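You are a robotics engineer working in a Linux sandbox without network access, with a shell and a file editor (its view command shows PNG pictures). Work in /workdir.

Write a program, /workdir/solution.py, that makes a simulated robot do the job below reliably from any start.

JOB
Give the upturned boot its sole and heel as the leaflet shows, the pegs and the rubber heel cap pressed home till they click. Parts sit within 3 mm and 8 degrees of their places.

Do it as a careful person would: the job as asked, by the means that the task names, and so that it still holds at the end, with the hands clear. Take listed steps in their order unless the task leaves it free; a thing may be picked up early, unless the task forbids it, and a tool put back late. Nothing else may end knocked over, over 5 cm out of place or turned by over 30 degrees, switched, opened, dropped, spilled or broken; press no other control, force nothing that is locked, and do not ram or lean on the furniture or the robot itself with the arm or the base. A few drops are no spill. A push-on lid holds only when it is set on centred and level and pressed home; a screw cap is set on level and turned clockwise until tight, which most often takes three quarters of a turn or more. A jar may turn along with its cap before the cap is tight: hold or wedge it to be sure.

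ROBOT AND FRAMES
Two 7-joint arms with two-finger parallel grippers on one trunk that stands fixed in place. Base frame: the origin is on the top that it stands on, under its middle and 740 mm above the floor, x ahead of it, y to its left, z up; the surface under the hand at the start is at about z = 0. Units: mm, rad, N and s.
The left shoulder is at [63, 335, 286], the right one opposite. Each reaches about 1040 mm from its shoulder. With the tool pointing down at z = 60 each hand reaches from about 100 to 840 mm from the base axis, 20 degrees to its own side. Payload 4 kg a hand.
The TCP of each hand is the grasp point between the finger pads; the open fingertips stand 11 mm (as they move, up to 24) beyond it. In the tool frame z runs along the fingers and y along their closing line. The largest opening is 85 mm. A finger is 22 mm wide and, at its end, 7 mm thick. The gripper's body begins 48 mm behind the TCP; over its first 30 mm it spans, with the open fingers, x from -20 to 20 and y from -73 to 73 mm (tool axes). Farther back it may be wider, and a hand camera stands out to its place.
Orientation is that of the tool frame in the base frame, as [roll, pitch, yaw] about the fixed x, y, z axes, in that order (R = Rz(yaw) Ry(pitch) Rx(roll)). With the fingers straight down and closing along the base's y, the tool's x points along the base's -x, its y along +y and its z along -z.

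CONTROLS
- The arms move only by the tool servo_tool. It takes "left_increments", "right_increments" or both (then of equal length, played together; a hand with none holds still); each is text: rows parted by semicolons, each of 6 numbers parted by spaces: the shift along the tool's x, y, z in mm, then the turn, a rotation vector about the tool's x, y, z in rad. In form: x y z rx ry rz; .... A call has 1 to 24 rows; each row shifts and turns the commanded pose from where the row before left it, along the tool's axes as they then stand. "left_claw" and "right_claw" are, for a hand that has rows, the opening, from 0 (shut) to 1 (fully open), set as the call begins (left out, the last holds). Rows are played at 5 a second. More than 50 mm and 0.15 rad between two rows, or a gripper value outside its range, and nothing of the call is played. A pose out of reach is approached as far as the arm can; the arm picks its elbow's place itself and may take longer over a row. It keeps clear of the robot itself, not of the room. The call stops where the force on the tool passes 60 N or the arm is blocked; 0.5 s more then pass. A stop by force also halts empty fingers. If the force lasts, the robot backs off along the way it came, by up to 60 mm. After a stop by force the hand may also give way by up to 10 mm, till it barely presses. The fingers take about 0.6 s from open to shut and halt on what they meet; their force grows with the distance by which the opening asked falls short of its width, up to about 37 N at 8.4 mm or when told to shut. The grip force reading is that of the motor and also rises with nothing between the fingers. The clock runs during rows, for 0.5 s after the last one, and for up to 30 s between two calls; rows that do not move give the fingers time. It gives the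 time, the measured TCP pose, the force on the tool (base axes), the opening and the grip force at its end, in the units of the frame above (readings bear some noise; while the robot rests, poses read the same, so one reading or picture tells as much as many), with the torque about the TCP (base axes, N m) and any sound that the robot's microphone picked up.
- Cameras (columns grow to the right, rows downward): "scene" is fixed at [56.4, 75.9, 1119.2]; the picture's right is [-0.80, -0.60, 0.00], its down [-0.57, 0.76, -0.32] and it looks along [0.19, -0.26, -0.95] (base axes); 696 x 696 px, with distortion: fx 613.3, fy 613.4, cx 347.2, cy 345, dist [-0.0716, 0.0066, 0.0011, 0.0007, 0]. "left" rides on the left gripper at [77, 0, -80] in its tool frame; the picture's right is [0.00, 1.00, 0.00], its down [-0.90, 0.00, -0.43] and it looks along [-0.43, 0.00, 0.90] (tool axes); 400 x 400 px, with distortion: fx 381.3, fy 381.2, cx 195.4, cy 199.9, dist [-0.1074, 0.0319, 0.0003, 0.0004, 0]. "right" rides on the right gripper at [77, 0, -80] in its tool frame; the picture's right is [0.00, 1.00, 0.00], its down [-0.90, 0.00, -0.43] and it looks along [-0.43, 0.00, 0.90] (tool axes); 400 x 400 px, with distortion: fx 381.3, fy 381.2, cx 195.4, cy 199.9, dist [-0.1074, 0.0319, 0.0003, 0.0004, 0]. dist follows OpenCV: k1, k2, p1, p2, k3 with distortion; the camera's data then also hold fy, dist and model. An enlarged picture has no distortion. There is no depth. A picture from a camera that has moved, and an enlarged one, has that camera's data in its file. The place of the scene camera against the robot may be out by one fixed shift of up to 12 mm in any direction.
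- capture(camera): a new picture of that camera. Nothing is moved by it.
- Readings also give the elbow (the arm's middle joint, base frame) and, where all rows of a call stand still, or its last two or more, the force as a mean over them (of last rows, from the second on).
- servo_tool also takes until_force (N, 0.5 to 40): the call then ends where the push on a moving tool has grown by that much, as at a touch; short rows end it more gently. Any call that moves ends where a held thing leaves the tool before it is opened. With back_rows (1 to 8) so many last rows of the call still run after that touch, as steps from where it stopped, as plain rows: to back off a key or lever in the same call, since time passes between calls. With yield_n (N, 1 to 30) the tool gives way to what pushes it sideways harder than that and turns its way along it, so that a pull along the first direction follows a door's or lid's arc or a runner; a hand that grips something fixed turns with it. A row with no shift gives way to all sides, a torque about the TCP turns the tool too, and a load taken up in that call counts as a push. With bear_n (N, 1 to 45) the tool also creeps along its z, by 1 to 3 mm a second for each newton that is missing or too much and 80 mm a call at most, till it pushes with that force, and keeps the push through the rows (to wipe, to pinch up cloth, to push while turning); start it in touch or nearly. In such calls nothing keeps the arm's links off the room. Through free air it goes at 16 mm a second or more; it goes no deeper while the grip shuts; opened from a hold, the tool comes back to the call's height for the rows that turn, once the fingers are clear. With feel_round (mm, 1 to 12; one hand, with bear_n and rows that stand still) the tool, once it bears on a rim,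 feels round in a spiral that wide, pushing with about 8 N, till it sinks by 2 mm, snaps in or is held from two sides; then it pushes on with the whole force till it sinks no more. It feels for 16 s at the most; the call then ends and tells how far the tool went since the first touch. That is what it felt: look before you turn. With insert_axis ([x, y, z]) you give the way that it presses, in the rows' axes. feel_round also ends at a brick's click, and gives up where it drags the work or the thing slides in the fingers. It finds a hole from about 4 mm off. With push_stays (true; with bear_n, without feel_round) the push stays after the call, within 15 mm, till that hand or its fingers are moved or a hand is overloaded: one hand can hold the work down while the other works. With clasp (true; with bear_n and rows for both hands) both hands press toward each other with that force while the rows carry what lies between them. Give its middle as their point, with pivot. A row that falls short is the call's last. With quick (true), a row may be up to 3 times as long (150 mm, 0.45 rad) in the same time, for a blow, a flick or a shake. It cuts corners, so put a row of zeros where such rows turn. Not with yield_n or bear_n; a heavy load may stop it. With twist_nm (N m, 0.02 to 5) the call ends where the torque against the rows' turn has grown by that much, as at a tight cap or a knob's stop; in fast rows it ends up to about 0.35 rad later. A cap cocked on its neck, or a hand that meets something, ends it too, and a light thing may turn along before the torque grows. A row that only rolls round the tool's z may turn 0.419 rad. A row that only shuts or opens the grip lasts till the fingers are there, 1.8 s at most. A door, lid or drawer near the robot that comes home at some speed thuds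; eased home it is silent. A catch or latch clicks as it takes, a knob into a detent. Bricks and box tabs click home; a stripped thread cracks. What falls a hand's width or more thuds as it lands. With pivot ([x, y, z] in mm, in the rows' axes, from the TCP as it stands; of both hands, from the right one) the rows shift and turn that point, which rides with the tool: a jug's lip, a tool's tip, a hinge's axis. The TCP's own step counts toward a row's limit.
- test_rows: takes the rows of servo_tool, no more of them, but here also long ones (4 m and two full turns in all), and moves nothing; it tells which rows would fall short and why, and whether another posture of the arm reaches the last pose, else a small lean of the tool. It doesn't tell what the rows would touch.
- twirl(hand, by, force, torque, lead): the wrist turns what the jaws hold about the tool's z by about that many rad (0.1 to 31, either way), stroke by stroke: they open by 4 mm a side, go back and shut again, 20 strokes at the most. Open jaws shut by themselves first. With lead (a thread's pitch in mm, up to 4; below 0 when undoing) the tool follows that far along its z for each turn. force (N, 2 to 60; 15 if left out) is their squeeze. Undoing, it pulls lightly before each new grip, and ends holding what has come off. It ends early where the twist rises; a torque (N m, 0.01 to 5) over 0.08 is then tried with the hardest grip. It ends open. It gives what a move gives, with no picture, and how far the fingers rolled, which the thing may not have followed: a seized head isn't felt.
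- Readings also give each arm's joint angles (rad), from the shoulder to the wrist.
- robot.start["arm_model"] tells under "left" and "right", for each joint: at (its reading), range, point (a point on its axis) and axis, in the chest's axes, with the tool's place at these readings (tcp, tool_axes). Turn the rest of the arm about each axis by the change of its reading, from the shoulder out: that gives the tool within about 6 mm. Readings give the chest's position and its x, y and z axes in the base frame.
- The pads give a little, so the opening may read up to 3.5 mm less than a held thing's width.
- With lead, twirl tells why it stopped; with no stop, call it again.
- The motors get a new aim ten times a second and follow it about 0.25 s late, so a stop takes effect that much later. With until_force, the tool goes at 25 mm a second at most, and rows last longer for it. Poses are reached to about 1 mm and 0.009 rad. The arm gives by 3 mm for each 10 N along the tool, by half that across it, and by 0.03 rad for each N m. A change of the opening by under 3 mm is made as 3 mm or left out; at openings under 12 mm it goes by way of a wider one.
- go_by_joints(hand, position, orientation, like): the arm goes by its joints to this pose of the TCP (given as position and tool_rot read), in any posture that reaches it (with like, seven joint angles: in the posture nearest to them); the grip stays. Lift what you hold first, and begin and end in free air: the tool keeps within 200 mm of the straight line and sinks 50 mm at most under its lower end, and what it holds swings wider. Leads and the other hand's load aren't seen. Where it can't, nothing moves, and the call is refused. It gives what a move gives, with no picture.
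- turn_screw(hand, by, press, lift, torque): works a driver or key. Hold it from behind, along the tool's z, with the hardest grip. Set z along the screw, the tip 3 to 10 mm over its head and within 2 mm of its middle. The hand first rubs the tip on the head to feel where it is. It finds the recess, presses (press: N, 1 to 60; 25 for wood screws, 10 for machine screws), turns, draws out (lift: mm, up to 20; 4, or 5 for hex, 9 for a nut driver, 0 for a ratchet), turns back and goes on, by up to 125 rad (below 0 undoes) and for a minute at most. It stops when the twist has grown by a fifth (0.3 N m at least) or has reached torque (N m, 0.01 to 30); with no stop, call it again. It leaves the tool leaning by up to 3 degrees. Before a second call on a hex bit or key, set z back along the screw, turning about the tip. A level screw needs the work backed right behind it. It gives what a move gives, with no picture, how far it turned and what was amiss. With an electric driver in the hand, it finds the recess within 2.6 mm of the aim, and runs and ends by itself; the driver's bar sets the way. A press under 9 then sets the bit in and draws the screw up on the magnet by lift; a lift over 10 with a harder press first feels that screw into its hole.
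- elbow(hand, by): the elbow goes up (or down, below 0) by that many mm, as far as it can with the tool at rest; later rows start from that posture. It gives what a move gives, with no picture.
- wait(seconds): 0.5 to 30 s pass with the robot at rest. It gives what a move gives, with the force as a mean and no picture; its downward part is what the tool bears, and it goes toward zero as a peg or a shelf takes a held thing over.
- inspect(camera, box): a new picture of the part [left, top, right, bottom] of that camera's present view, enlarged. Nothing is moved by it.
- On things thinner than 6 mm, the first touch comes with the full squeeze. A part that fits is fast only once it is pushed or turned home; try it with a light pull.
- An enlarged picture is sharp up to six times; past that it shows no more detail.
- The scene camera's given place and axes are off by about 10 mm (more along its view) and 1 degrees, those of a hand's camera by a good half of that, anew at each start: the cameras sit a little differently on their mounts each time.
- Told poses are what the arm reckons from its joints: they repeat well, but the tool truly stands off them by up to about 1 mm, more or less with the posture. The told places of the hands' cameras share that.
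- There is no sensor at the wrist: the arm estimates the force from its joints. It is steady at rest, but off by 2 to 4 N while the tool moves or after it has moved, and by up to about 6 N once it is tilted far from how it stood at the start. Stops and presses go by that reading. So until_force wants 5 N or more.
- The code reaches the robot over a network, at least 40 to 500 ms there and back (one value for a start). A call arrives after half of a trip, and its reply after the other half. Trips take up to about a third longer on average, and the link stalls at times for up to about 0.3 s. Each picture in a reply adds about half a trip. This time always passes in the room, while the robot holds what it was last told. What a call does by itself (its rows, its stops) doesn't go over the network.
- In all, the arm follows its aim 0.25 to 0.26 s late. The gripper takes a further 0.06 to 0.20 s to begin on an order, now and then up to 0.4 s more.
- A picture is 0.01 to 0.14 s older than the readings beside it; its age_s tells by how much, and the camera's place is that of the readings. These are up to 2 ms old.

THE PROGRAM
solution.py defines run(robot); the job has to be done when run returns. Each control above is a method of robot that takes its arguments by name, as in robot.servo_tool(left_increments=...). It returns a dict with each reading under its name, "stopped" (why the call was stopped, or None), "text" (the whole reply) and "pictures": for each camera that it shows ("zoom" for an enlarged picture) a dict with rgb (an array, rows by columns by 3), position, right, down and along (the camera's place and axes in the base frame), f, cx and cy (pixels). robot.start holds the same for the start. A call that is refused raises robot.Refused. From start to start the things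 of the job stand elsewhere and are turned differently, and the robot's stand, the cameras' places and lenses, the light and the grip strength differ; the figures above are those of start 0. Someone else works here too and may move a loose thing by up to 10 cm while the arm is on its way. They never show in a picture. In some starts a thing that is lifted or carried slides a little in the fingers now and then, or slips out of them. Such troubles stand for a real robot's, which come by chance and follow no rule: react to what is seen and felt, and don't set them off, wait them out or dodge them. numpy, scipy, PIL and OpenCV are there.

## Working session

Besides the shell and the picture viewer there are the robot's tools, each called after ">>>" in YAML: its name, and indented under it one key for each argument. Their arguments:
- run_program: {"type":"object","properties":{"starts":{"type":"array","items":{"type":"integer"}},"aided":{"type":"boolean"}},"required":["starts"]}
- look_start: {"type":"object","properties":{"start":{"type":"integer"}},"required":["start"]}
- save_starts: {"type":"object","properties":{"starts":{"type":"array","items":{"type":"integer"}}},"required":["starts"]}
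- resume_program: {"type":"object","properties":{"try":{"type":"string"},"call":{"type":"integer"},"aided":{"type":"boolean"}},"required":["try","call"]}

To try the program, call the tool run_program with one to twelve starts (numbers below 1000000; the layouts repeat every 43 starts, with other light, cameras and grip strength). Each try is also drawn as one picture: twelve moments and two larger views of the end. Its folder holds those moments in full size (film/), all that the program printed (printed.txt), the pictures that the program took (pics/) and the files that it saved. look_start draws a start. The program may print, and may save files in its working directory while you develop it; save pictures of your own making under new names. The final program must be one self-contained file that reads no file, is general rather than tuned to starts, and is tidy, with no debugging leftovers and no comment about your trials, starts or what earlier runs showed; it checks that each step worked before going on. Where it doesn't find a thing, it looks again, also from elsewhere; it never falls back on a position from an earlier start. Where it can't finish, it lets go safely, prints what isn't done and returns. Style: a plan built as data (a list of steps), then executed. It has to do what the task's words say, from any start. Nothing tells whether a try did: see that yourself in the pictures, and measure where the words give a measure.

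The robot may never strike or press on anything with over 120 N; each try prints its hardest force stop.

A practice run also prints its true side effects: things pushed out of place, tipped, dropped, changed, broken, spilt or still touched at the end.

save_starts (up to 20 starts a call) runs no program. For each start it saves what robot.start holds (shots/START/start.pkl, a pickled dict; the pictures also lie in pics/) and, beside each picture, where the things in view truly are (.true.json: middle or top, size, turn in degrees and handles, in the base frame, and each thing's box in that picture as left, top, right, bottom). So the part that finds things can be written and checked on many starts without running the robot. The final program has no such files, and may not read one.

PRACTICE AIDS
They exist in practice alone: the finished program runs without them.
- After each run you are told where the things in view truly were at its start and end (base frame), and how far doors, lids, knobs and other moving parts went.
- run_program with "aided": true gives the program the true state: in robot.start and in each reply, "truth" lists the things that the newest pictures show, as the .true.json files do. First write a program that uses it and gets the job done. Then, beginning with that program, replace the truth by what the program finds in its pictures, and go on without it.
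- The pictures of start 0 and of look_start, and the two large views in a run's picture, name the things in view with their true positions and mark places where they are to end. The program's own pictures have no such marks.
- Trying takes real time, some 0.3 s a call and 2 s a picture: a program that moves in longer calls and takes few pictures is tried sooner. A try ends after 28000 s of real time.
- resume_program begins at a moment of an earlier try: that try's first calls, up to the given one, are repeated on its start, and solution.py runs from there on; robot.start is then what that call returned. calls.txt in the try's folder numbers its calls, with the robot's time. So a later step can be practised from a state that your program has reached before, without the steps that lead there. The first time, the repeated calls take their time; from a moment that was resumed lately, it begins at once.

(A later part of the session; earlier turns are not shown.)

```bash
cd /workdir && cat dev/p4_*.py
```

```text
# -------------------------------------------------------------------------------------------------------------- room

CLUTTER = 42.0          # nothing loose on the table stands higher
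LEAFLET_WIDTH, LEAFLET_DEPTH, LEAFLET_HEIGHT = 420.0, 193.0, 265.0
PAPER = Colour(0.23, 0.08, 0.7, 0.09, 0.3)


class Room:
    """The obstacles: the robot's own stand, the boot, the leaflet, and walls wherever no table top has been seen."""

    def __init__(self, shoulders):
        self.shoulders = shoulders
        self.boot = self.leaflet = self.walls = None
        self.pegs = []
        self.table = np.array([shoulder[:2] + offset for shoulder in shoulders for offset in ([90, 90], [0, 110])] * 9)
        self.paper_edge = np.empty((0, 2))
        self.space = None

    def note(self, picture):
        """Takes in where a picture shows bare table, and where white paper borders on it."""
        table = np.uint8(picture.table())
        if table.mean() > 0.04:
            sparse = np.zeros(table.shape, bool)
            sparse[::5, ::5] = True
            bare = cv2.erode(table, np.ones((5, 5))) > 0
            border = (cv2.dilate(np.uint8(bare), np.ones((15, 15))) > 0) & (picture.likeness(PAPER) > 0.5)
            self.table = np.vstack([self.table, picture.ground(bare & sparse)[:, :2]])
            self.paper_edge = np.vstack([self.paper_edge, picture.ground(border)[:, :2]])
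        cells = np.uint8(np.histogram2d(*self.table.T, [np.arange(-900, 901, 10)] * 2)[0] > 0)
        self.space = 10 * cv2.distanceTransform(cv2.morphologyEx(cells, cv2.MORPH_CLOSE, np.ones((3, 3))), cv2.DIST_L2, 3)
        if self.boot is not None:
            ahead = heading(self.boot) + np.pi / 2
            angles = ahead + np.arange(-20, 115, 5) * DEGREE
            normals = np.c_[np.cos(angles), np.sin(angles)]
            self.leaflet = self.find_leaflet(ahead) or self.leaflet
            offsets = np.sort(self.table @ normals.T, axis=0)[-8]
            if self.leaflet is not None:
                frame, right, left = self.leaflet
                back = apply(frame, (LEAFLET_DEPTH - 20, (right + left) / 2, 0))
                offsets = np.maximum(offsets, normals @ back[:2])
            self.walls = normals, offsets

    def find_leaflet(self, ahead):
        """The frame of the leaflet's lower edge, which is the first long white edge behind the boot, and its ends."""
        lines = []
        for yaw in ahead + np.arange(-25, 26) * DEGREE:
            frame = move(*self.boot[:2, 3], yaw=yaw)
            depth, side = ((self.paper_edge - frame[:2, 3]) @ frame[:2, :2]).T
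            cells = np.histogram2d(depth, side, [np.arange(100, 480, 4), np.arange(-700, 500, 10)])[0] > 0
            runs = (cells[1:] | cells[:-1]).sum(1)
            lines += [(104 + 4 * index, run, frame) for index, run in enumerate(runs) if run >= 13]
        if not lines:
            return None
        nearest = min(line[0] for line in lines)
        depth, _, frame = max((line for line in lines if line[0] < nearest + 110), key=lambda line: line[1])
        frame = frame @ move(x=depth)
        depth, side = ((self.paper_edge - frame[:2, 3]) @ frame[:2, :2]).T
        first, middle, last = np.percentile(side[np.abs(depth) < 5], [3, 50, 97])
        depth, side = ((self.table - frame[:2, 3]) @ frame[:2, :2]).T
        beside = side[(depth > 25) & (depth < 70)]
        right = max(beside[beside < middle].max(initial=-np.inf), min(last - LEAFLET_WIDTH, first) - 10)
        left = min(beside[beside > middle].min(initial=np.inf), max(first + LEAFLET_WIDTH, last) + 10)
        return frame, right, left

    def free_space(self, points):
        """How far the bare table reaches round the places under some points."""
        cells = np.clip((points[..., :2] + 900) // 10, 0, len(self.space) - 1).astype(int)
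        return self.space[cells[..., 0], cells[..., 1]]

    def boot_distance(self, points):
        if self.boot is None:
            return points[:, 2] - 200
        local = apply(inverse(self.boot), points)
        distances = [box_distance(local, (-25, -55, -150), (144, 55, -131)),
                     box_distance(local, (-17, -32, -150), (80, 32, -1)),
                     box_distance(local, (60, -34, -45), (174, 35, 4))]
        distances += [rod_distance(local, (*hole, 0), (*hole, PEG_TOP - 2)) - PEG_RADIUS for hole in self.pegs]
        return np.min(distances, axis=0)

    def leaflet_distance(self, points):
        if self.leaflet is None:
            return points[:, 2] - LEAFLET_HEIGHT - 10
        frame, right, left = self.leaflet
        x, y, z = apply(inverse(frame), points).T
        face = (z * LEAFLET_DEPTH - x * LEAFLET_HEIGHT) / np.hypot(LEAFLET_DEPTH, LEAFLET_HEIGHT)
        return np.max([face, z - LEAFLET_HEIGHT, right - y, y - left], axis=0) - 10

    def body_distance(self, points):
        """How far points are from the boot and from the robot's own stand."""
        distances = [rod_distance(points, (0, 0, 0), (0, 0, 70)) - 55,
                     box_distance(points, (-120, -42, 80), (62, 42, 135)),
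                     rod_distance(points, (0, 0, 100), (-60, 0, 1100)) - 40]
        distances += [rod_distance(points, shoulder * [1, 1, 0], shoulder) - 76 for shoulder in self.shoulders]
        return np.min(distances + [self.boot_distance(points)] * (self.boot is not None), axis=0)

    def distance(self, points):
        """How far points are from the nearest obstacle."""
        distances = [self.body_distance(points), self.boot_distance(points), self.leaflet_distance(points)]
        if self.walls is not None:
            normals, offsets = self.walls
            distances.append((offsets - points[:, :2] @ normals.T).min(1))
        return np.min(distances, axis=0)


# -------------------------------------------------------------------------------------------------------------- arms

FULL_OPENING = 85.0
CRUISE = 270.0          # height of the TCP on longer ways


class Trouble(Exception):
    """Something did not go as meant; the step in hand has to start over."""


class Linkage:
    """The joints of one arm."""

    def __init__(self, model, chest):
        self.zero, (self.low, self.high) = np.array(model["at"]), np.array(model["range"]).T
        self.points, self.axes = np.array(model["point"]) + chest, unit(model["axis"])
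        self.tool = pose(Rotation.from_matrix(np.transpose(model["tool_axes"])).as_matrix(), model["tcp"] + chest)
        self.shoulder = np.r_[self.points[0, :2], self.points[1, 2]]

    def forward(self, angles):
        """The tool's pose, and a point on and the axis of each joint."""
        rotation, shift = np.eye(3), np.zeros(3)
        points, axes = np.empty((7, 3)), np.empty((7, 3))
        for i in range(7):
            points[i], axes[i] = rotation @ self.points[i] + shift, rotation @ self.axes[i]
            rotation = turn(axes[i] * (angles[i] - self.zero[i])) @ rotation
            shift = points[i] - rotation @ self.points[i]
        return pose(rotation, shift) @ self.tool, points, axes

    def solve(self, target):
        """Joint angles that reach a pose with the elbow up and some room left in every joint, or None."""
        wrist = target[:3, 3] - 360 * target[:3, 2] - self.shoulder
        angles = np.array([np.sign(self.axes[0, 2]) * np.arctan2(wrist[1], wrist[0]), 0.6, 0, 1.7, 0, 0.84, 0])
        tool, _, axes = self.forward(angles)
        angles[6] = np.arctan2(np.cross(tool[:3, 0], target[:3, 0]) @ axes[6], tool[:3, 0] @ target[:3, 0])
        spare = np.array([0.1, 0.1, 0.1, 0.06, 0.1, 0.08, 0.2])
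        low, high, pull = self.low + spare, self.high - spare, np.array([0, 0, 1e-3, 0, 3e-4, 0, 0])
        low[3] = 0.25
        for _ in range(40):
            angles = np.clip(angles, low, high)
            tool, points, axes = self.forward(angles)
            error = np.r_[(target[:3, 3] - tool[:3, 3]) / 300, cv2.Rodrigues(target[:3, :3] @ tool[:3, :3].T)[0][:, 0]]
            slopes = np.c_[np.cross(axes, tool[:3, 3] - points) / 300, axes].T
            stiffness, drive = slopes.T @ slopes + np.diag(pull + 2e-4), slopes.T @ error - pull * angles
            step = np.linalg.solve(stiffness, drive)
            free = ~((angles <= low) & (step < 0) | (angles >= high) & (step > 0))
            step[:] = 0
            step[free] = np.linalg.solve(stiffness[np.ix_(free, free)], drive[free])
            if np.abs(step).max() < 1e-3:
                break
            angles = angles + step * min(1, 0.4 / np.abs(step).max())
        return np.clip(angles, low, high) if length(error) < 0.006 else None


def hand_balls(width):
    """Balls (x, y, z, radius) that fill a hand at an opening: the ends of its pads, its fingers, then its body."""
    half, tip = width / 2, fingertip(width)
    balls = [(x, side * (half + 4), tip - 4, 4) for x in (-7, 0, 7) for side in (1, -1)]
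    for side in (1, -1):
        balls += [(x, side * (half + 7), tip - back, 7) for x in (-5, 5) for back in (13, 24)]
        balls += [(0, side * (half + 13), tip - 40, 17), (0, side * (32 + half / 2), -62, 21)]
    balls += [(0, 0, -72, 26), (0, 0, -112, 42), (0, 0, -160, 44), (0, 0, -210, 45), (0, 0, -260, 48)]
    balls += [(83, 0, -95, 24), (52, 0, -110, 20), (58, 25, -153, 27), (58, -25, -153, 27), (-42, 0, -97, 27)]
    return np.array(balls, float)


PAD_BALLS, FINGER_BALLS = 6, 18
NO_BALLS = np.empty((0, 4))


def placed(frame, balls):
    return np.c_[apply(frame, balls[:, :3]), balls[:, 3]]


class Arm:
    """One arm with its hand and camera."""

    def __init__(self, robot, name):
        self.robot, self.name, self.lens = robot, name, Lens()
        self.linkage = Linkage(robot.start["arm_model"][name], np.array(robot.start["chest position"]))
        self.room = self.other = None
        self.read(robot.start)
        self.aim = self.tool
        self.clicked = False            # whether something was heard to snap in, and not to pop out again
        self.load = NO_BALLS            # balls that fill what the hand carries
        self.barred = []                # joint angles that the arm has failed to reach
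        self.first_view = Picture(robot.start["pictures"][name], self.lens, self.tool, self.width)
        self.told_mount = inverse(self.tool) @ self.first_view.told

    def read(self, reply):
        def reading(key):
            return np.array(reply[f"{self.name}_{key}"])

        self.tool = pose(Rotation.from_euler("xyz", reading("tool_rot")).as_matrix(), reading("position"))
        self.angles, self.width, self.force = reading("joint angles"), float(reading("width")), reading("ft_force")

    @property
    def mount(self):
        return self.told_mount @ self.lens.error

    def balls(self, angles, width, tool=None, loaded=True):
        """Balls that fill the hand, its load and the arm."""
        reckoned, joints, _ = self.linkage.forward(angles)
        links = np.vstack([np.linspace(joints[1], joints[3], 8)[3:], np.linspace(joints[3], joints[5], 7)[1:],
                           [(2 * joints[5] + joints[6]) / 3]])
        hand = placed(reckoned if tool is None else tool, np.vstack([hand_balls(width), self.load[:len(self.load) * loaded]]))
        return np.vstack([hand, np.c_[links, np.full(len(links), 56)]])

    def clearance(self, balls, floor=CLUTTER, alone=False):
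        """The gap between balls and the room, a level floor or, unless alone, the other arm."""
        gaps = np.minimum(self.room.distance(balls[:, :3]), balls[:, 2] - floor)
        if not alone:
            other = self.other.balls(self.other.angles, self.other.width)
            gaps = np.minimum(gaps, (length(balls[:, None, :3] - other[:, :3]) - other[:, 3] - 20).min(1))
        return np.min(gaps - balls[:, 3])

    def solve(self, target):
        angles = self.linkage.solve(target)
        return None if angles is None or any(np.abs(angles - other).max() < 0.15 for other in self.barred) else angles

    def posture(self, target, margin=12):
        """Joint angles for a pose in free air, or None."""
        angles = self.solve(target)
        width = self.width if len(self.load) else FULL_OPENING
        return angles if angles is not None and self.clearance(self.balls(angles, width)) > margin else None

    def way_clear(self, start, end):
        steps = int(np.abs(end - start)[:6].sum() / 0.06 + abs(end - start)[6] / 0.2) + 3
        postures = np.linspace(start, end, steps)
        way = np.array([self.linkage.forward(angles)[0][:3, 3] for angles in postures])
        if rod_distance(way, way[0], way[-1] + 1e-3).max() > 180 or way[:, 2].min() < min(way[[0, -1], 2]) - 40:
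            return False
        gaps = [self.clearance(self.balls(angles, self.width)) for angles in postures]
        return min(gaps) > min(12, gaps[0] - 2, gaps[-1] - 2)

    def route(self, target):
        """Poses, with their joint angles, by which the arm gets to a target without touching anything, or None."""
        def above(frame, height):
            return raised(frame, max(height - frame[2, 3], 0))

        def detours():
            yield []
            for height in (CRUISE, CRUISE + 110):
                up, over = above(self.aim, height), above(target, height)
                yield from ([up], [over], [up, over])
            entries = [[], [above(target, CRUISE)], [above(backed(target, 100), CRUISE), backed(target, 100)]]
            exits = [backed(self.aim, 100)]
            if self.room.boot is not None:
                away = unit((self.aim[:3, 3] - apply(self.room.boot, BOOT.middle)) * [1, 1, 0])
                exits += [move(*distance * turn(yaw * UP) @ away) @ self.aim
                          for distance, yaw in product((60, 120), (0, 0.8, -0.8))]
            for entry, exit_ in product(entries, exits):
                yield [exit_, above(exit_, CRUISE)] + entry
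            yield [above(self.aim, CRUISE)] + entries[-1]
            for distance, yaw in product((330, 430), np.array([0, -40, 40, -80, 80, -120, 120]) * DEGREE):
                middle = move(*self.linkage.shoulder[:2], CRUISE + 110, yaw=yaw) @ move(distance) @ downward()
                yield from ([middle], [above(self.aim, CRUISE), middle, above(target, CRUISE)])

        goal = self.solve(target)
        for poses in detours() if goal is not None else ():
            postures = [self.angles] + [self.posture(frame, 5) for frame in poses] + [goal]
            if all(angles is not None for angles in postures):
                legs = list(zip(postures, postures[1:]))
                if all(abs(end[0] - start[0]) < 1.7 and self.way_clear(start, end) for start, end in legs):
                    return list(zip(poses + [target], postures[1:]))
        return None

    def call(self, control, **arguments):
        try:
            reply = getattr(self.robot, control)(**arguments)
        except self.robot.Refused as refusal:
            self.barred += [np.array(arguments["like"])] if "like" in arguments else []
            raise Trouble(f"the {self.name} arm refused a move: {refusal}") from None
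        self.read(reply)
        heard = str(reply.get("heard"))
        self.clicked = "snap" in heard or self.clicked and "pop" not in heard
        return reply

    def travel(self, target):
        """Goes to a pose by the joints, round the obstacles."""
        route = self.route(target)
        if route is None:
            raise Trouble(f"the {self.name} arm has no free way")
        for frame, angles in route:
            orientation = Rotation.from_matrix(frame[:3, :3]).as_euler("xyz").tolist()
            reply = self.call("go_by_joints", hand=self.name, position=frame[:3, 3].tolist(), orientation=orientation,
                              like=angles.tolist())
            self.aim = self.tool if reply["stopped"] else frame
            if reply["stopped"]:
                raise Trouble(f"the {self.name} arm was stopped on its way: {reply['stopped']}")

    def follow(self, poses, opening=None, **options):
        """Moves the tool through some poses, a row to each. Gives the reply."""
        rows = [gap(start, end) for start, end in zip([self.aim] + poses, poses)]
        options[f"{self.name}_increments"] = ";".join(" ".join(f"{value:.5f}" for value in row) for row in rows)
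        if opening is not None:
            options[f"{self.name}_claw"] = min(opening / FULL_OPENING, 1.0)
        reply = self.call("servo_tool", **options)
        self.aim = self.tool if reply["stopped"] else poses[-1]
        return reply

    def line(self, target, step=15.0, rest=0, **options):
        """Moves the tool straight to a pose, then rests for some rows. Gives the reply."""
        start, way = self.aim, gap(self.aim, target)
        count = int(np.ceil(max(min(length(way[:3]) / step, 24 - rest), length(way[3:]) / 0.1) - 1e-6))
        poses = [start @ nudge(way * (i + 1) / count) for i in range(count)]
        reply = self.follow(poses + [target] * max(rest, not poses), **options)
        if "now lies on" in str(reply["stopped"]) and count:
            self.aim = start @ nudge(way * (gap(start, self.tool)[:3] @ way[:3]) / (way[:3] @ way[:3]))
        return reply

    def glide(self, target, step=15.0, **options):
        """A straight move that must meet nothing."""
        reply = self.line(target, step, **options)
        if reply["stopped"]:
            raise Trouble(f"the {self.name} hand was stopped on its way: {reply['stopped']}")
        if length(gap(self.tool, target)[:3]) > 5:
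            self.barred.append(self.angles)
            raise Trouble(f"the {self.name} hand did not get where it was sent")

    def open(self, width):
        return self.line(self.aim, opening=width, rest=4)

    def look(self, points=None):
        """A picture by the hand's camera: the whole view, or enlarged round some points."""
        balls = self.other.balls(self.other.angles, self.other.width)
        if points is not None:
            edge = len(self.first_view.rgb)
            pixels = self.first_view.project(apply(self.first_view.tool @ inverse(self.tool), points))
            pixels = np.clip(pixels[pixels[:, 0] != -1], 0, edge)
            side = int(max(np.ptp(pixels, axis=0).max() + 16, edge / 6)) if len(pixels) else edge
            if side < 0.85 * edge:
                corner = np.clip((pixels.min(0) + pixels.max(0) - side) / 2, 0, edge - side).astype(int)
                reply = self.robot.inspect(camera=self.name, box=np.r_[corner, corner + side].tolist())
                return Picture(reply["pictures"]["zoom"], self.lens, self.tool, self.width, balls)
        reply = self.robot.capture(camera=self.name)
        return Picture(reply["pictures"][self.name], self.lens, self.tool, self.width, balls)

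    def viewpoint(self, point, distance, yaw, pitch):
        """The tool's pose from which the camera looks at a point."""
        rotation = downward(yaw, pitch)[:3, :3]
        return pose(rotation, point - rotation @ apply(self.mount, distance * UP))

    def sees(self, tool, point):
        eye = (tool @ self.mount)[:3, 3]
        return self.room.distance(np.linspace(point, eye, 20)[3:]).min() > -5

    def view(self, point, distance, pitches=(20, 0, 40, -20, 55)):
        """Takes the camera to the handiest place from which it has a point in view. Tells whether there is one."""
        choices = []
        for (rank, pitch), yaw in product(enumerate(pitches), heading(self.aim) + np.arange(12) * np.pi / 6):
            tool = self.viewpoint(point, distance, yaw, pitch * DEGREE)
            angles = self.posture(tool) if self.sees(tool, point) else None
            if angles is not None:
                choices.append((np.abs(angles - self.angles).max() + 0.3 * abs(angles[6]) + 1.5 * rank, tool))
        for _, tool in sorted(choices, key=first)[:6]:
            if self.route(tool):
                self.travel(tool)
                if self.width < FULL_OPENING - 5:
                    self.open(FULL_OPENING)
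                return True
        return False
```

```bash
cd /workdir && cat dev/p5_*.py dev/p6_*.py
```

```text
# --------------------------------------------------------------------------------------------------------- workbench

SURVEY = [("left", move(400, 130, 470) @ downward(0, 10 * DEGREE)),
          ("right", move(310, -280, 470) @ downward(0, 20 * DEGREE)),
          ("left", move(330, 230, 470) @ downward(-90 * DEGREE, 12 * DEGREE)),
          ("right", move(330, -120, 470) @ downward(0, 10 * DEGREE)),
          ("left", move(250, 100, 470) @ downward(40 * DEGREE, 20 * DEGREE)),
          ("right", move(300, -60, 470) @ downward(60 * DEGREE, 25 * DEGREE))]
# Yaw against the arm's own direction, pitch and distance of the views by which a camera is trued on the boot: three of
# the far ones first, then the near ones, which are like those at work.
FAR_VIEWS = [(0, 25, 300), (0, -5, 220), (-75, 45, 240), (0, 50, 240), (75, 25, 220), (-40, 30, 240), (40, 0, 240)]
NEAR_VIEWS = [(-140, 0, 150), (-90, 25, 160), (-45, 0, 145), (0, 30, 160), (45, 0, 145), (90, 25, 160), (140, 0, 150)]
TABLE_GRID = np.array(list(product(np.arange(-240.0, 640, 80), np.arange(-680.0, 700, 80), [10.0])))
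VIEW_DOUBT = doubt(0.3, 0.3, 0.3, 0.002, 0.002, 0.002)      # between two poses of an arm


class Bench:
    """The two arms and what they know of the table."""

    def __init__(self, robot):
        self.robot = robot
        self.left, self.right = Arm(robot, "left"), Arm(robot, "right")
        self.arms = {"left": self.left, "right": self.right}
        self.room = Room([self.left.linkage.shoulder, self.right.linkage.shoulder])
        for arm, other in ((self.left, self.right), (self.right, self.left)):
            arm.room, arm.other = self.room, other
        self.boots = {}         # the boot's pose as each arm measures it
        self.overviews = []
        self.unseen = TABLE_GRID
        self.active = self.right

    def take_in(self, picture):
        """Learns the boot's place and the room's bounds from a wide picture, and keeps it for finding parts."""
        picture.lens.learn_hue(picture)
        self.overviews.append(picture)
        if self.room.boot is None:
            for hint in spot(BOOT, picture, SEAT_HEIGHT + 5, count=1):
                found = fit(BOOT, [picture], hint.pose, doubt(10, 10, 10, 0.01, 0.01, 0.1), 6)
                if hint.score > 0.55 and found.support > 0.7:
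                    self.room.boot = found.pose
        self.room.note(picture)
        clear, inside = picture.sample(cv2.erode(picture.clear, np.ones((25, 25)), borderValue=0), TABLE_GRID[:, None])
        rays = np.linspace(TABLE_GRID, picture.camera[:3, 3], 16)[1:]
        unhidden = self.room.body_distance(rays.reshape(-1, 3)).reshape(15, -1).min(0) > 0
        seen = TABLE_GRID[(clear[:, 0] > 0.9) & inside[:, 0] & unhidden]
        self.unseen = self.unseen[length(self.unseen[:, None] - seen).min(1, initial=99) > 1]
        return picture

    def explore(self, near):
        """Looks at the nearest stretch of table that has not been seen lately. Tells whether there was one."""
        places = self.unseen[self.room.distance(self.unseen) > -25]
        if len(places):
            nearest = places[np.argmin(length(places - near))]
            arm = self.view(places[length(places - nearest) < 170].mean(0), 380) or self.view(nearest, 300)
            self.unseen = self.unseen[length(self.unseen - nearest) > (1 if arm else 90)]
            if arm:
                self.take_in(arm.look())
        return len(places) > 0

    def survey(self):
        """Looks over the table from high up. Tells whether the boot and the leaflet were found."""
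        for arm in self.arms.values():
            arm.lens.learn_hue(arm.first_view)
        for index, (name, tool) in enumerate(SURVEY):
            arm = self.arms[name]
            if index < 3 or self.room.leaflet is None:
                if arm.route(tool) is None:
                    self.make_way(arm, tool[:3, 3])
                arm.travel(tool)
                self.take_in(arm.look())
        for arm in self.arms.values():
            self.room.note(arm.first_view)
        return self.room.leaflet is not None

    def make_way(self, arm, *places):
        """Parks the other arm well away from the places where an arm is going to work."""
        self.active, idle = arm, arm.other

        def distance(angles):
            balls = idle.balls(angles, idle.width)
            rods = [(place * [1, 1, 0], place * [1, 1, 0] + 700 * UP) for place in places]
            rods += [(top, arm.linkage.shoulder + 400 * UP) for _, top in rods]
            return min(np.min(rod_distance(balls[:, :3], *rod) - balls[:, 3]) for rod in rods)

        choices = [(min(distance(idle.angles), 260), None)]
        for yaw, (reach, height, pitch) in product(np.arange(-120, 121, 15), ((270, 330, 0), (380, 660, 40))):
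            tool = move(*idle.linkage.shoulder[:2], height, yaw=yaw * DEGREE) @ move(reach) @ downward(0, pitch * DEGREE)
            angles = idle.posture(tool, 25) if choices[0][0] < 240 else None
            if angles is not None:
                choices.append((min(distance(angles), 260) - 12 * np.abs(angles - idle.angles).max() - 10, tool))
        for _, tool in sorted(choices, key=lambda choice: -choice[0]):
            if tool is None:
                return
            if idle.route(tool):
                return idle.travel(tool)

    def view(self, point, distance, arms=None):
        """Brings a camera to look at a point. Gives its arm, or None."""
        def effort(arm):
            return abs(length(point[:2] - arm.linkage.shoulder[:2]) - 350) + 120 * (arm is not self.active)

        for arm in sorted(arms or self.arms.values(), key=effort):
            self.make_way(arm, point)
            if arm.view(point, distance):
                return arm
        return None

    def true_camera(self, arm):
        """Measures the boot from several sides, which tells both its pose and how the camera sits on the hand."""
        boot, sightings = self.room.boot, []
        self.make_way(arm, boot[:3, 3], apply(boot, 2 * BOOT.middle))
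        outward = np.arctan2(*(boot[:2, 3] - arm.linkage.shoulder[:2])[::-1])
        for view in FAR_VIEWS + NEAR_VIEWS:
            near, (yaw, pitch, distance) = view in NEAR_VIEWS, view
            middle = apply(boot, (40, 0, 0) if near else BOOT.middle)
            tool = arm.viewpoint(middle, distance, outward + yaw * DEGREE, pitch * DEGREE)
            if near != (len(sightings) >= 3) or arm.posture(tool) is None or arm.route(tool) is None:
                continue
            arm.travel(tool)
            picture = arm.look()
            hints = [] if near else spot(BOOT, picture, middle[2], middle, 30, count=1)
            guess, spread = hints[0].pose if hints else boot, 3 if near else 10
            found = fit(BOOT, [picture], guess, doubt(spread, spread, spread, 0.03, 0.03, 0.05), 4 if near else 6)
            if found.support > 0.75:
                sightings.append((picture.told, inverse(picture.camera) @ found.pose, found.doubt + VIEW_DOUBT))
                boot, arm.lens.error = reconcile(sightings, boot)
                self.room.boot = boot
        self.boots[arm.name] = boot
        return len(sightings) >= 5


def reconcile(sightings, boot):
    """The pose of the level boot and the error of the camera's mount that agree best with sightings of the boot."""
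    about = move(*BOOT.middle)

    def unpack(values):
        return move(*values[:3], yaw=values[3]), nudge(values[4:])

    def misfits(values):
        frame, error = unpack(values)
        parts = [np.linalg.solve(np.linalg.cholesky(spread), gap(told @ error @ seen @ about, frame @ about))
                 for told, seen, spread in sightings]
        return np.concatenate(parts + [values[4:] / np.repeat([6, 0.01], 3), [(values[2] - SEAT_HEIGHT) / 0.7]])

    start = np.r_[boot[:3, 3], heading(boot), np.zeros(6)]
    return unpack(least_squares(misfits, start, x_scale=[1, 1, 1, 0.01] + [1] * 3 + [0.01] * 3).x)


# ----------------------------------------------------------------------------------------------------- finding parts

# shape is the part as it shows; side is 1 where it lies right way up and -1 where it lies upside down.
Sighting = namedtuple("Sighting", "shape side pose doubt pictures")
PEDESTAL = 17.0         # height at which the small parts are laid out


def corners(shape, frame, margin):
    """The corners of a box round a posed shape."""
    points = shape.edges(shape.middle + [300, 0, 100])[0]
    return apply(frame, list(product(*zip(points.min(0) - margin, points.max(0) + margin))))


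def tilted(shape, frame, **angles):
    return frame @ move(*shape.middle, **angles) @ move(*-shape.middle)


def guesses(shape, level):
    """Poses, with their doubts, in which a plate may lie where its colour was seen."""
    if shape is PEG_BLOCK:
        yield level, doubt(5, 5, 0.3, 0.005, 0.005, 0.1)
    elif shape.arched:
        for pitch, yaw in product((0, -0.3, 0.3), (0, np.pi)):
            yield tilted(shape, level, yaw=yaw, pitch=pitch), doubt(10, 10, 15, 0.25, 0.25, 0.1)
    else:
        yield level, doubt(5, 5, 10, 0.01, 0.01, 0.1)
        for roll, pitch in ((0, 0), (0.3, 0), (-0.3, 0), (0, 0.3), (0, -0.3)):
            yield tilted(shape, level, roll=roll, pitch=pitch), doubt(5, 5, 10, 0.2, 0.2, 0.2)


def readings(shape, picture, point, radius):
    """The ways in which a loose part may lie near a point, by the colours in a picture."""
    if shape is PEG:
        for (outline, placing), spread in zip(PEG_OUTLINES, (doubt(8, 4, 4, 0.1, 0.05, 0.01), doubt(4, 4, 5, 0.01, 0.01, 0.01))):
            for hint in spot(outline, picture, point[2] + outline.top - 10, point, radius):
                yield from [Sighting(PEG, 1, hint.pose @ placing, spread, [])] * (hint.score > 0.3)
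    else:
        for side in (1, -1) if shape.arched else (1,):
            model = shape if side > 0 else shape.reshaped(side)
            for hint in spot(model, picture, point[2], point, radius, count=2):
                if hint.score > 0.3:
                    yield from (Sighting(model, side, *guess, []) for guess in guesses(model, hint.pose))


def recognise(shape, picture, point, radius):
    """The reading of a picture that its edges bear out best, or None."""
    best, support = None, 0.7
    for reading in readings(shape, picture, point, radius):
        found = fit(reading.shape, [picture], reading.pose, reading.doubt, 3 + shape.size / 30)
        if found.support > support:
            best, support = reading._replace(pose=found.pose), found.support + 0.03
        if found.support > 0.9:
            break
    return best


def examine(bench, arm, shape, point):
    """Looks for a loose part near a point, and measures it in an enlarged picture. Gives the sighting or None."""
    rough = recognise(shape, bench.take_in(arm.look()), point, 50 if point[2] < 100 else 90)
    if rough is None:
        return None
    picture = arm.look(corners(rough.shape, rough.pose, 10))
    spread = rough.doubt + doubt(0, 0, 0, 0.02, 0.02, 0)
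    found = fit(rough.shape, [picture], rough.pose, spread, 3)
    ray = picture.camera[:3, 3] - apply(found.pose, rough.shape.middle)
    sunk = max(2 - apply(found.pose, rough.shape.inner)[:, 2].min(), 0)
    frame = move(*sunk * ray / ray[2]) @ found.pose
    return rough._replace(pose=frame, doubt=spread, pictures=[picture]) if found.support > 0.6 else None


def with_side(found):
    """The sighting of a small plate that has tumbled, with the side that it shows: the shank's back has no rib, the
    cap's has holes, and a lift's outline is not quite the same on both sides."""
    shape, _, frame, spread, pictures = found
    if shape is SHANK:
        over = relief(pictures[0], frame @ move(z=2.5), 15, 4.3) < 0.02
    elif shape is CAP:
        over = relief(pictures[0], frame @ move(HOLES[0][0], 0, CAP.top), 1.5, 18) > 0.07
    elif shape in (BROWN_LIFT, CREAM_LIFT, RED_LIFT):
        right, wrong = (fit(model, pictures, frame, spread, 2).misfit for model in (shape, shape.reshaped(-1)))
        over = wrong < 0.85 * right
    else:
        over = False
    return found._replace(shape=shape.reshaped(-1), side=-1) if over else found


def leads(bench, shape, places):
    """Points where a plate may lie: the given ones, then what pictures hint at, with new pictures as they run out."""
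    height = PEDESTAL + shape.thickness if 40 < shape.size < 100 else max(shape.top, 12)
    read, faint = [], []
    yield from places
    while True:
        unread = [picture for picture in bench.overviews if picture not in read]
        if unread:
            read.append(unread[-1])
            hints = [hint for hint in spot(shape, unread[-1], height) if hint.score > 0.35]
            faint = sorted(faint + [hint for hint in hints if hint.score <= 0.6], key=lambda hint: hint.score)[-4:]
            yield from (apply(hint.pose, shape.middle) for hint in hints if hint.score > 0.6)
        elif faint:
            yield apply(faint.pop().pose, shape.middle)
        elif not bench.explore(places[0] if places else bench.room.boot[:3, 3]):
            return


def search(bench, shape, points):
    """Looks closely at one point after another until a loose part is found. Gives its sighting or None."""
    tried = []
    for point in points:
        if all(length(point - other) > 45 for other in tried) and bench.room.leaflet_distance(point[None])[0] > -25:
            tried.append(point)
            arm = bench.view(point, 190 + 0.55 * shape.size)
            found = arm and examine(bench, arm, shape, point)
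            if found:
                return found
    return None


def above_block(points):
    return points[..., 2] > 14


def peg_in_block(bench):
    """The sighting of a peg that stands in the block, or None."""
    block = search(bench, PEG_BLOCK, leads(bench, PEG_BLOCK, []))
    if block is None:
        return None
    slots = [block.pose @ move(x, 0, 4.0) for x in (-40, 0, 40)
             if not open_hole(block.pictures[-1], block.pose @ move(x, 0, PEG_BLOCK.top))]
    slot = max(slots, key=lambda slot: length(slot[:3, 3] - bench.right.linkage.shoulder), default=None)
    return None if slot is None else Sighting(PEG, 1, slot, doubt(1, 1, 0.7, 0.015, 0.015, 0.01), [])


def locate(bench, shape, places):
    """Finds a loose part, first at the places where it was last known to be."""
    if shape is PEG:
        found = (search(bench, PEG, places) or peg_in_block(bench)
                 or search(bench, PEG, leads(bench, PEG_OUTLINES[0][0], places)))
    else:
        found = search(bench, shape, leads(bench, shape, places))
    if found is None:
        raise Trouble("it was not found")
    return found
```

```bash
cd /workdir && cat dev/p7_*.py
```

```text
# ------------------------------------------------------------------------------------------------------------- grips

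Grip = namedtuple("Grip", "tool width pitch cost")      # tool: the tool's pose in the part's frame
PITCHES = (0, 10, -10, 20, -20, 32, -32, 45, 60)
HOVER = 45.0            # how far the hand stands back from a part while it measures it
PLAY = 9.0              # how much wider than a part the fingers open
PAD_HALF_WIDTH = 11.0
BOARD = 10.5            # height of the boards on the table
FARTHEST_HOLD = 126.0   # from the rear hole, for putting a sole on the pegs
GIVE = 0.8              # how far the arm's aim has to go for each newton of push


def grips_at(site, yaws, width, cost=0.0, pitches=PITCHES):
    """Grips whose fingertips reach down to a site of a part, and no further."""
    grips = []
    for yaw, pitch in product(yaws, pitches):
        shift = PAD_HALF_WIDTH * np.clip(pitch / 25, -1, 1)
        rise = (PAD_HALF_WIDTH - abs(shift)) * abs(np.sin(pitch * DEGREE))
        tool = site @ move(z=rise) @ downward(yaw * DEGREE, pitch * DEGREE) @ move(shift, 0, -fingertip(width))
        grips.append(Grip(tool, width, pitch, cost))
    return grips


def grips_across(shape, x, height, cost=0.0, yaws=(0, 180)):
    """Grips from side to side of a plate, with the fingertips at a height over its underside."""
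    rim = shape.points[shape.walls > 0]
    sides = rim[np.abs(rim[:, 0] - x) < 0.7 * PAD_HALF_WIDTH, 1]
    low, middle, high = shape.arched * arch(x + np.array([-1, 0, 1]) * PAD_HALF_WIDTH)
    site = move(x, (sides.max() + sides.min()) / 2, middle + height, pitch=np.arctan2(low - high, 2 * PAD_HALF_WIDTH))
    return grips_at(site, yaws, np.ptp(sides), cost)


def grips_along(shape, height, cost=0.0):
    """Grips from end to end of a plate."""
    return grips_at(move(shape.middle[0], 0, height), (90, -90), shape.size, cost)


def peg_grips(shape, frame):
    if frame[2, 2] > 0.7:
        return grips_at(move(z=PEG_LENGTH - 14), range(0, 360, 15), 2 * PEG_RADIUS, pitches=PITCHES[:7])
    ends = [inverse(LYING) @ move(x, 0, -1.5) for x in (-12, 12)]
    return [grip for end in ends for grip in grips_at(end, (0, 180), 2 * PEG_RADIUS)]


def shank_grips(shape, _):
    return (grips_across(shape, 0, -1) + grips_along(shape, -1, 2.5)
            + grips_across(shape, -16, -1, 3) + grips_across(shape, 16, -1, 3))


def cork_grips(shape, _):
    return grips_across(shape, 0, 1.2) + grips_along(shape, 1.2)


def sole_grips(shape, _):
    """Best at the waist with the camera over the holes; the toe serves only to move the sole elsewhere."""
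    sites = ((55, 0), (68, 0.3), (42, 0.6), (82, 1), (25, 1.5), (112, 3), (8, 3), (135, 6), (150, 7), (160, 8))
    return [grip for (x, cost), (yaw, extra) in product(sites, ((180, 0), (0, 1.2)))
            for grip in grips_across(shape, x, -1.5, cost + extra, (yaw,))]


def heel_grips(shape, _):
    return grips_along(shape, 0.8) + grips_across(shape, 22, 0.8, 4)


def pad_corners(tool, width):
    return apply(tool, list(product((-PAD_HALF_WIDTH, PAD_HALF_WIDTH), (-width / 2, width / 2), [fingertip(width)])))


def taking(frame, grip):
    """The tool's pose for a grip on a lying part, lifted where the fingertips would reach under the table top."""
    tool = frame @ grip.tool
    return raised(tool, max(-pad_corners(tool, grip.width)[:, 2].min(), 0))


def approach(tool, distance):
    """The pose from which the tool comes down to a low one."""
    return raised(backed(tool, distance), distance * max(0.9 + tool[2, 2], 0))


def crowding(room, picture, bare, tool, width):
    """A cost for what of a hand would come down low over anything but bare table, which is given as an image."""
    sides = np.outer((1, -1), width / 2 + np.array([0, 5, 10])).ravel()
    tips = apply(tool, list(product((-10, 0, 10), sides, [fingertip(width)])))
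    blocked = (tips[:, 2] < BOARD) * (1 - picture.sample(bare, (tips * [1, 1, 0] + BOARD * UP)[:, None])[0][:, 0])
    body = placed(tool, hand_balls(width)[FINGER_BALLS:])
    low = body[body[:, 2] - body[:, 3] < 0.8 * CLUTTER]
    return 6 * (blocked.sum() > 0.9) + 12 * blocked.mean() + 8 * np.any(room.free_space(low) < 20)


def workable(arm, tool, width, lift):
    """Joint angles with which an arm works at a pose and at the lifted one that it comes from, or None."""
    angles = arm.solve(tool) if tool[2, 2] < 0.2 else None
    before = None if angles is None else arm.solve(lift)
    if before is None or np.abs(angles - before).max() > 0.6:
        return None
    for frame, joints in ((tool, angles), (lift, before)):
        if arm.clearance(arm.balls(joints, width, frame, loaded=False)[PAD_BALLS:], floor=0, alone=True) < 1.5:
            return None
    return angles


def strain(angles):
    return 0.25 * abs(angles[6]) + abs(angles[2]) + abs(angles[4])


def release_height(step, tool, width):
    """How far over its seat a part is let go so that the fingertips stay clear; tool is given in the seat's frame."""
    tips = pad_corners(tool, width)
    return max(step.rim + 0.6 - np.min(tips[:, 2] - step.shape.arched * arch(tips[:, 0])), 0.3)


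def seating(bench, arm, step, held, width):
    """The pose on the boot, of all that look alike, in which an arm puts a held part most handily, or None."""
    choices = []
    for twin in step.twins:
        seat, grasp = bench.boots[arm.name] @ step.seat @ twin, twin @ inverse(held)
        height, tool = release_height(step, grasp, width), seat @ inverse(held)
        if height < step.entry + 2 and pad_corners(grasp, width)[:, 0].mean() < FARTHEST_HOLD:
            angles = workable(arm, raised(tool, height), width + PLAY, raised(tool, step.entry + 20))
            choices += [] if angles is None else [(strain(angles), seat)]
    return min(choices, key=first)[1] if choices else None


def best_grip(bench, step, frame, choices, limit=np.inf):
    """Of some (cost, grip), the arm and the grip that suit best for taking a part that lies at a pose, or None.

    It costs more where the part would have to be set down again, to be taken another way.
    """
    best = None
    choices = [(cost + 1.5 * (arm is not bench.active), arm, grip) for cost, grip in choices for arm in bench.arms.values()]
    for cost, arm, grip in sorted(choices, key=first):
        tool = taking(frame, grip)
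        angles = workable(arm, tool, grip.width + PLAY, approach(tool, HOVER)) if cost < limit else None
        if angles is not None and cost + strain(angles) < limit:
            cost += strain(angles) + 6 * (seating(bench, arm, step, inverse(tool) @ frame, grip.width) is None)
            if cost < limit:
                best, limit = (arm, grip), cost
    return best


# ---------------------------------------------------------------------------------------------------------- handling

SPOTS = np.array(list(product(np.arange(-200.0, 640, 30), np.arange(-660.0, 680, 30), [0.0])))


class Fitter:
    """Carries out one step of the plan, and starts over from what it sees wherever something goes amiss."""

    def __init__(self, bench, step):
        self.bench, self.step = bench, step
        self.arm = self.grip = None
        self.found = None       # the part as it was last seen lying
        self.held = None        # its pose in the hand, while it is held
        self.misses = 0         # how often it has been brought to the boot since it was taken
        self.places = []        # where to look for it first
        self.tumbled = False    # whether it has ever fallen, and may show either side
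        self.tried = []         # where the fingertips have been sent to take it, and what it costs to try that again

    def attempt(self):
        """Takes the step as far as it goes in one handling of the part. Tells whether it is done."""
        step = self.step
        self.recover()
        if self.held is None:
            if step.shape is PEG and self.arm is not None and self.hole_is_filled() and self.press():
                return True
            found = locate(self.bench, step.shape, self.places)
            self.found = found = with_side(found) if self.tumbled else found
            self.places = [apply(found.pose, found.shape.middle)]
            if found.side > 0 and self.in_place(found.pose):
                return not step.push or self.press()
            self.pick()
        seat = self.bring()
        if seat is None:
            self.set_down()
            return False
        step.lower(self, seat)
        self.places = [apply(seat, step.shape.middle)]
        self.let_go(raised(self.arm.aim, HOVER))
        return (self.arm.clicked or self.press()) if step.push else self.check(seat)

    def recover(self):
        """After a setback: finds out whether the part is still held, and takes the hand up into free air."""
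        arm = self.arm
        if arm is None:
            return
        self.bench.unseen = TABLE_GRID
        if self.held is not None:
            arm.open(0)
            if arm.width < 2.5:
                self.held, arm.load, self.tumbled = None, NO_BALLS, True
                below = apply(arm.tool, fingertip(0) * UP) * [1, 1, 0] + 10 * UP
                boot = apply(self.bench.room.boot, (65, 0, 12))
                self.places = sorted([below, boot], key=lambda place: abs(place[2] - 150 * (length((below - boot)[:2]) < 70)))
        if arm.clearance(arm.balls(arm.angles, arm.width)) < 5:
            arm.line(raised(arm.aim, 35), 6, until_force=15)

    def in_place(self, frame):
        """Whether a part with this pose sits where it belongs."""
        about = move(*self.step.shape.middle)
        for twin in self.step.twins:
            miss = gap(self.bench.boots[self.bench.active.name] @ self.step.seat @ twin @ about, frame @ about)
            if length(miss[:2]) < 2.2 and abs(miss[2]) < 2.4 and length(miss[3:]) < 4 * DEGREE:
                return True
        return False

    def hole_is_filled(self):
        hole = self.step.seat @ move(z=PEG_DEPTH)
        arm = self.bench.view((self.bench.room.boot @ hole)[:3, 3], 180)
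        return arm is not None and not open_hole(arm.look(), self.bench.boots[arm.name] @ hole)

    def choose_grip(self):
        """The arm and the grip for the part as it lies. One that lies upside down is taken with a far tilted hand."""
        found, picture = self.found, self.bench.overviews[-1]
        bare, choices = np.float32(picture.table()), []
        for grip in self.step.grips(found.shape, found.pose):
            tool = taking(found.pose, grip)
            tips = apply(tool, fingertip(grip.width) * UP)
            again = sum(cost for place, axis, cost in self.tried if length(tips - place) < 12 and abs(axis @ tool[:3, 1]) > 0.9)
            crowd = crowding(self.bench.room, picture, bare, tool, grip.width + PLAY)
            choices.append((grip.cost + abs(grip.pitch - 60 * (found.side < 0)) / 8 + again + crowd, grip))
        step = self.step if found.side > 0 else self.step._replace(twins=[])
        best = best_grip(self.bench, step, found.pose, choices)
        if best is None:
            raise Trouble("no hand can take it where it lies")
        return best

    def pick(self):
        """Measures the part from just above, takes it and lifts it."""
        shape, _, frame, spread, pictures = self.found
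        self.arm, self.grip = arm, grip = self.choose_grip()
        self.bench.make_way(arm, frame[:3, 3], self.bench.room.boot[:3, 3])
        tool = taking(frame, grip)
        self.tried.append([apply(tool, fingertip(grip.width) * UP), tool[:3, 1], 1.5])
        arm.travel(approach(tool, HOVER))
        arm.open(grip.width + PLAY)
        pictures = pictures + [arm.look(corners(shape, frame, 8))]
        found = fit(shape, pictures, frame, spread, 4, above_block if shape is PEG and frame[2, 2] > 0.7 else everywhere)
        if found.support < 0.6:
            raise Trouble("it does not lie where it was seen")
        tool = taking(found.pose, grip)
        arm.glide(approach(tool, 24), until_force=15)
        arm.line(tool, 3, until_force=8)
        if arm.tool[2, 3] - tool[2, 3] > 3:
            self.tried[-1][2] = 8
            raise Trouble("the fingers met something on their way down")
        arm.open(max(grip.width - self.step.squeeze, 0))
        if not max(grip.width - self.step.squeeze - 3, grip.width - 15, 2.5) < arm.width < grip.width + 4:
            arm.open(grip.width + PLAY)
            raise Trouble("the fingers did not close on it")
        self.held, self.misses = inverse(arm.tool) @ found.pose, 0
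        arm.load = np.c_[apply(self.held, shape.inner[::4]), np.full(len(shape.inner[::4]), 4)]
        arm.glide(raised(arm.aim, 45), 8)

    def measure(self):
        """Measures how the part sits in the fingers, where it may have slid or yielded. Tells whether it was seen."""
        arm, shape = self.arm, self.found.shape
        if shape.arched and arm.width < self.grip.width - 2.5:
            shape = shape.reshaped(arm.width / self.grip.width)
        frame, tips = arm.tool @ self.held, move(z=-fingertip(arm.width)) @ self.held @ move(*shape.middle)
        picture = arm.look(corners(shape, frame, 12))

        def off_the_pads(points):
            x, _, z = np.moveaxis(apply(self.held, points), -1, 0)
            return (np.abs(x) > PAD_HALF_WIDTH + 2) | (z > fingertip(arm.width) + 2)

        best = None
        for give in (0, 5, 12):
            x, _, z = give * np.abs(arm.tool[2, :3])
            if shape is PEG:
                spread, keep = doubt(0.6 + x, 0.4, 0.6 + z, 0.01, 0.01, 0.01), off_the_pads
            else:
                spread, keep = doubt(1 + give, 0.5, 0.6 + 0.6 * give, 0.015, 0.03 + 0.03 * give, 0.009), everywhere
            found = fit(shape, [picture], frame, doubt_at(tips, spread), 3 + give, keep)
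            best = found if best is None or found.support > max(best.support + 0.1, 0.5) else best
            if best.support > 0.8:
                break
        if best.support > 0.45:
            self.held = inverse(arm.tool) @ best.pose
        return best.support > 0.45

    def bring(self):
        """Carries the part to just over its seat. Gives the seat, or None where the part has to be taken anew."""
        arm, step = self.arm, self.step
        if self.misses:
            arm.travel(approach(taking(self.found.pose, self.grip), 1.5 * HOVER))
        seen = self.measure()
        self.misses += 1
        seat = seen and self.found.side > 0 and self.misses <= 2 and seating(self.bench, arm, step, self.held, arm.width)
        if seat is None or seat is False:
            return None
        arm.travel(raised(seat @ inverse(self.held), step.entry + 20))
        if not self.measure() and step.shape is not PEG:
            raise Trouble("it was not seen in the hand")
        arm.glide(raised(seat @ inverse(self.held), step.entry + 4), 6, until_force=8)
        return seat

    def lay(self, seat, height=0.0):
        """Lets the part down as far as the fingers allow, or to a height over its seat."""
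        arm, grasp = self.arm, inverse(self.held)
        arm.line(raised(seat @ grasp, max(release_height(self.step, grasp, arm.width), height)), 1.5, until_force=7)

    def is_threaded(self, seat):
        if not self.measure():
            raise Trouble("it was not seen in the hand")
        return apply(inverse(seat) @ self.arm.tool @ self.held, (*HOLES[0], 0))[2] < self.step.entry - 2.5

    def thread(self, seat):
        """Lets the part down over the pegs. Where it catches on their tops it is moved round in small circles."""
        self.lay(seat, self.step.entry - 5)
        if not self.is_threaded(seat):
            start, end = self.arm.aim, raised(seat @ inverse(self.held), self.step.entry - 5)
            self.arm.follow([move(*radius * turn(1.05 * row * UP)[0]) @ start @ nudge(gap(start, end) * min(row / 10, 1))
                             for row, radius in enumerate([1.2] * 7 + [1.8] * 12 + [1, 0])])
            if not self.is_threaded(seat):
                raise Trouble("its holes missed the pegs")
        self.lay(seat)

    def plug(self, _):
        """Feels the part into its hole and pushes it home."""
        arm = self.arm
        arm.clicked = False
        reply = arm.line(arm.aim, rest=2, bear_n=self.step.push, feel_round=4, insert_axis=(-arm.aim[2, :3]).tolist())
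        if not arm.clicked and "sank" not in str(reply["stopped"]):
            raise Trouble("it did not find its way in")

    def push(self, seat):
        """Pushes the part straight down on the pegs."""
        self.arm.clicked = False
        self.arm.line(raised(seat @ inverse(self.held), -GIVE * self.step.push), 1.5, until_force=self.step.push)

    def press(self):
        """Pushes the part home with the shut fingertips. Tells whether it clicked or stands firm at its right height."""
        arm = self.arm = self.bench.active
        crown = self.bench.boots[arm.name] @ self.step.seat @ self.step.crown
        tools = [move(*crown[:3, 3]) @ downward(heading(arm.aim) + yaw) @ move(0, 3.5, -fingertip(0))
                 for yaw in np.array([0, 45, -45, 90, -90, 135, -135, 180]) * DEGREE]
        tool = next((tool for tool in tools if workable(arm, tool, 0, raised(tool, HOVER)) is not None), tools[0])
        arm.travel(raised(tool, HOVER))
        arm.clicked = False
        arm.glide(raised(tool, 14), 8, opening=0, rest=3)
        for force in (25, 40):
            arm.line(raised(tool, -GIVE * force), 1.5, until_force=force)
            depth = tool[2, 3] - arm.tool[2, 3]
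            if arm.clicked or depth > 4:
                break
        arm.line(raised(tool, HOVER), 8)
        return arm.clicked or abs(depth) < 1.3

    def check(self, seat):
        """Tells by a picture whether the part sits where it belongs."""
        shape = self.step.shape
        found = fit(shape, [self.arm.look(corners(shape, seat, 8))], seat, doubt(1, 1, 4, 0.03, 0.03, 0.04), 3)
        return found.support > 0.7 and self.in_place(found.pose)

    def let_go(self, retreat):
        arm = self.arm
        arm.open(max(arm.width, self.grip.width) + PLAY)
        self.held, arm.load = None, NO_BALLS
        arm.glide(retreat)

    def resting_places(self):
        """The tool's poses for leaving the held part on bare table, the best first: as it was taken or, if it is upside
        down, on its edge and leaning so that it tips over."""
        arm, room, side = self.arm, self.bench.room, self.found.side
        spots = SPOTS[(room.free_space(SPOTS) > 20) & (room.distance(SPOTS + 30 * UP) > 40)]
        pitches = [(self.grip.pitch, 20 * (side < 0))]
        for pitch in range(-70, 81, 10) if side < 0 else ():
            lean = -(downward(0, pitch * DEGREE) @ self.held)[2, 2]
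            pitches += [(pitch, 18 - 12 * lean)] * int(lean > 0.25)
        choices = []
        for (pitch, cost), yaw in product(pitches, np.arange(-6, 6) * np.pi / 6):
            tool = downward(heading(arm.aim) + yaw, pitch * DEGREE)
            balls = placed(tool, np.vstack([hand_balls(self.grip.width + PLAY)[PAD_BALLS:], arm.load]))
            bottoms, part = balls[:, 2] - balls[:, 3], slice(-len(arm.load), None)
            height = max(-bottoms[part].min() - 2, 2.5 - bottoms[:part.start].min(), -pad_corners(tool, arm.width)[:, 2].min())
            low, need = balls[bottoms + height < CLUTTER, :3], 30 + np.ptp(bottoms[part])
            space = np.minimum(room.free_space(spots[:, None] + low).min(1), need) / need
            costs = (cost + max(bottoms[part].min() + height, 0) / 4 + 0.3 * abs(yaw) - 25 * space
                     + length(spots - arm.tool[:3, 3]) / 150)
            choices += [(cost, spot_ + height * UP, tool) for cost, spot_ in zip(costs[space > 0], spots[space > 0])]
        return (move(*place) @ tool for _, place, tool in sorted(choices, key=first))

    def set_down(self):
        """Leaves the part on bare table, where it can be taken well."""
        arm, bench, shape = self.arm, self.bench, self.found.shape
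        for tool in self.resting_places():
            frame = tool @ self.held
            if workable(arm, tool, self.grip.width + PLAY, raised(tool, 60)) is None:
                continue
            grips = [(grip.cost + abs(grip.pitch) / 8, grip) for grip in self.step.grips(shape, frame)]
            if self.found.side > 0 and best_grip(bench, self.step, frame, grips, limit=5) is None:
                continue
            bench.make_way(arm, tool[:3, 3])
            if arm.route(raised(tool, 60)):
                arm.travel(raised(tool, 60))
                arm.line(tool, 4, until_force=7)
                self.places, self.tried = [apply(frame, shape.middle) * [1, 1, 0] + 10 * UP], []
                return self.let_go(approach(arm.aim, 1.5 * HOVER))
        raise Trouble("there is no place to set it down")


# -------------------------------------------------------------------------------------------------------------- plan

# seat: the part's pose on the boot; twins: the turns that leave it looking the same; grips: gives the ways to take it;
# entry: how far over the seat it first meets the boot; rim: the height of what lies under the fingers; lower: how it is
# let down; push and crown: the force that makes it click and where that is put; squeeze: how far the fingers are sent
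# under its width.
Step = namedtuple("Step", "name shape seat twins grips entry rim lower push crown squeeze", defaults=(0, None, 12))
HALF_TURNS = [move(), move(yaw=np.pi)]
PEG_TURNS = [move(yaw=yaw * np.pi / 12) @ end for yaw in range(24) for end in (move(), move(z=PEG_LENGTH, roll=np.pi))]


def peg_step(number):
    return Step(f"peg {number + 1}", PEG, move(*HOLES[number], -PEG_DEPTH), PEG_TURNS, peg_grips, PEG_DEPTH, PEG_DEPTH,
                Fitter.plug, 15, move(z=PEG_LENGTH))


def layer_step(name, shape, height):
    grips = sole_grips if shape.arched else heel_grips
    return Step(name, shape, move(z=height), [move()], grips, PEG_TOP - height, 0, Fitter.thread)


PLAN = [
    peg_step(0),
    peg_step(1),
    peg_step(2),
    Step("steel shank", SHANK, move(66.5, 0, arch(66.5), pitch=-RAMP) @ move(z=-6), HALF_TURNS, shank_grips, 8, 6, Fitter.lay),
    Step("cork filler", CORK, move(118, 3.5, arch(118) - 4), HALF_TURNS, cork_grips, 4, 4, Fitter.lay),
    layer_step("leather midsole", MIDSOLE, 0),
    layer_step("rubber outsole", OUTSOLE, 4),
    layer_step("brown heel lift", BROWN_LIFT, 8.5),
    layer_step("cream heel lift", CREAM_LIFT, 12.9),
    layer_step("red heel lift", RED_LIFT, 17.3),
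    layer_step("rubber heel cap", CAP, 21.7)._replace(lower=Fitter.push, push=22, crown=move(*HEEL_MIDDLE, CAP.top)),
]
```

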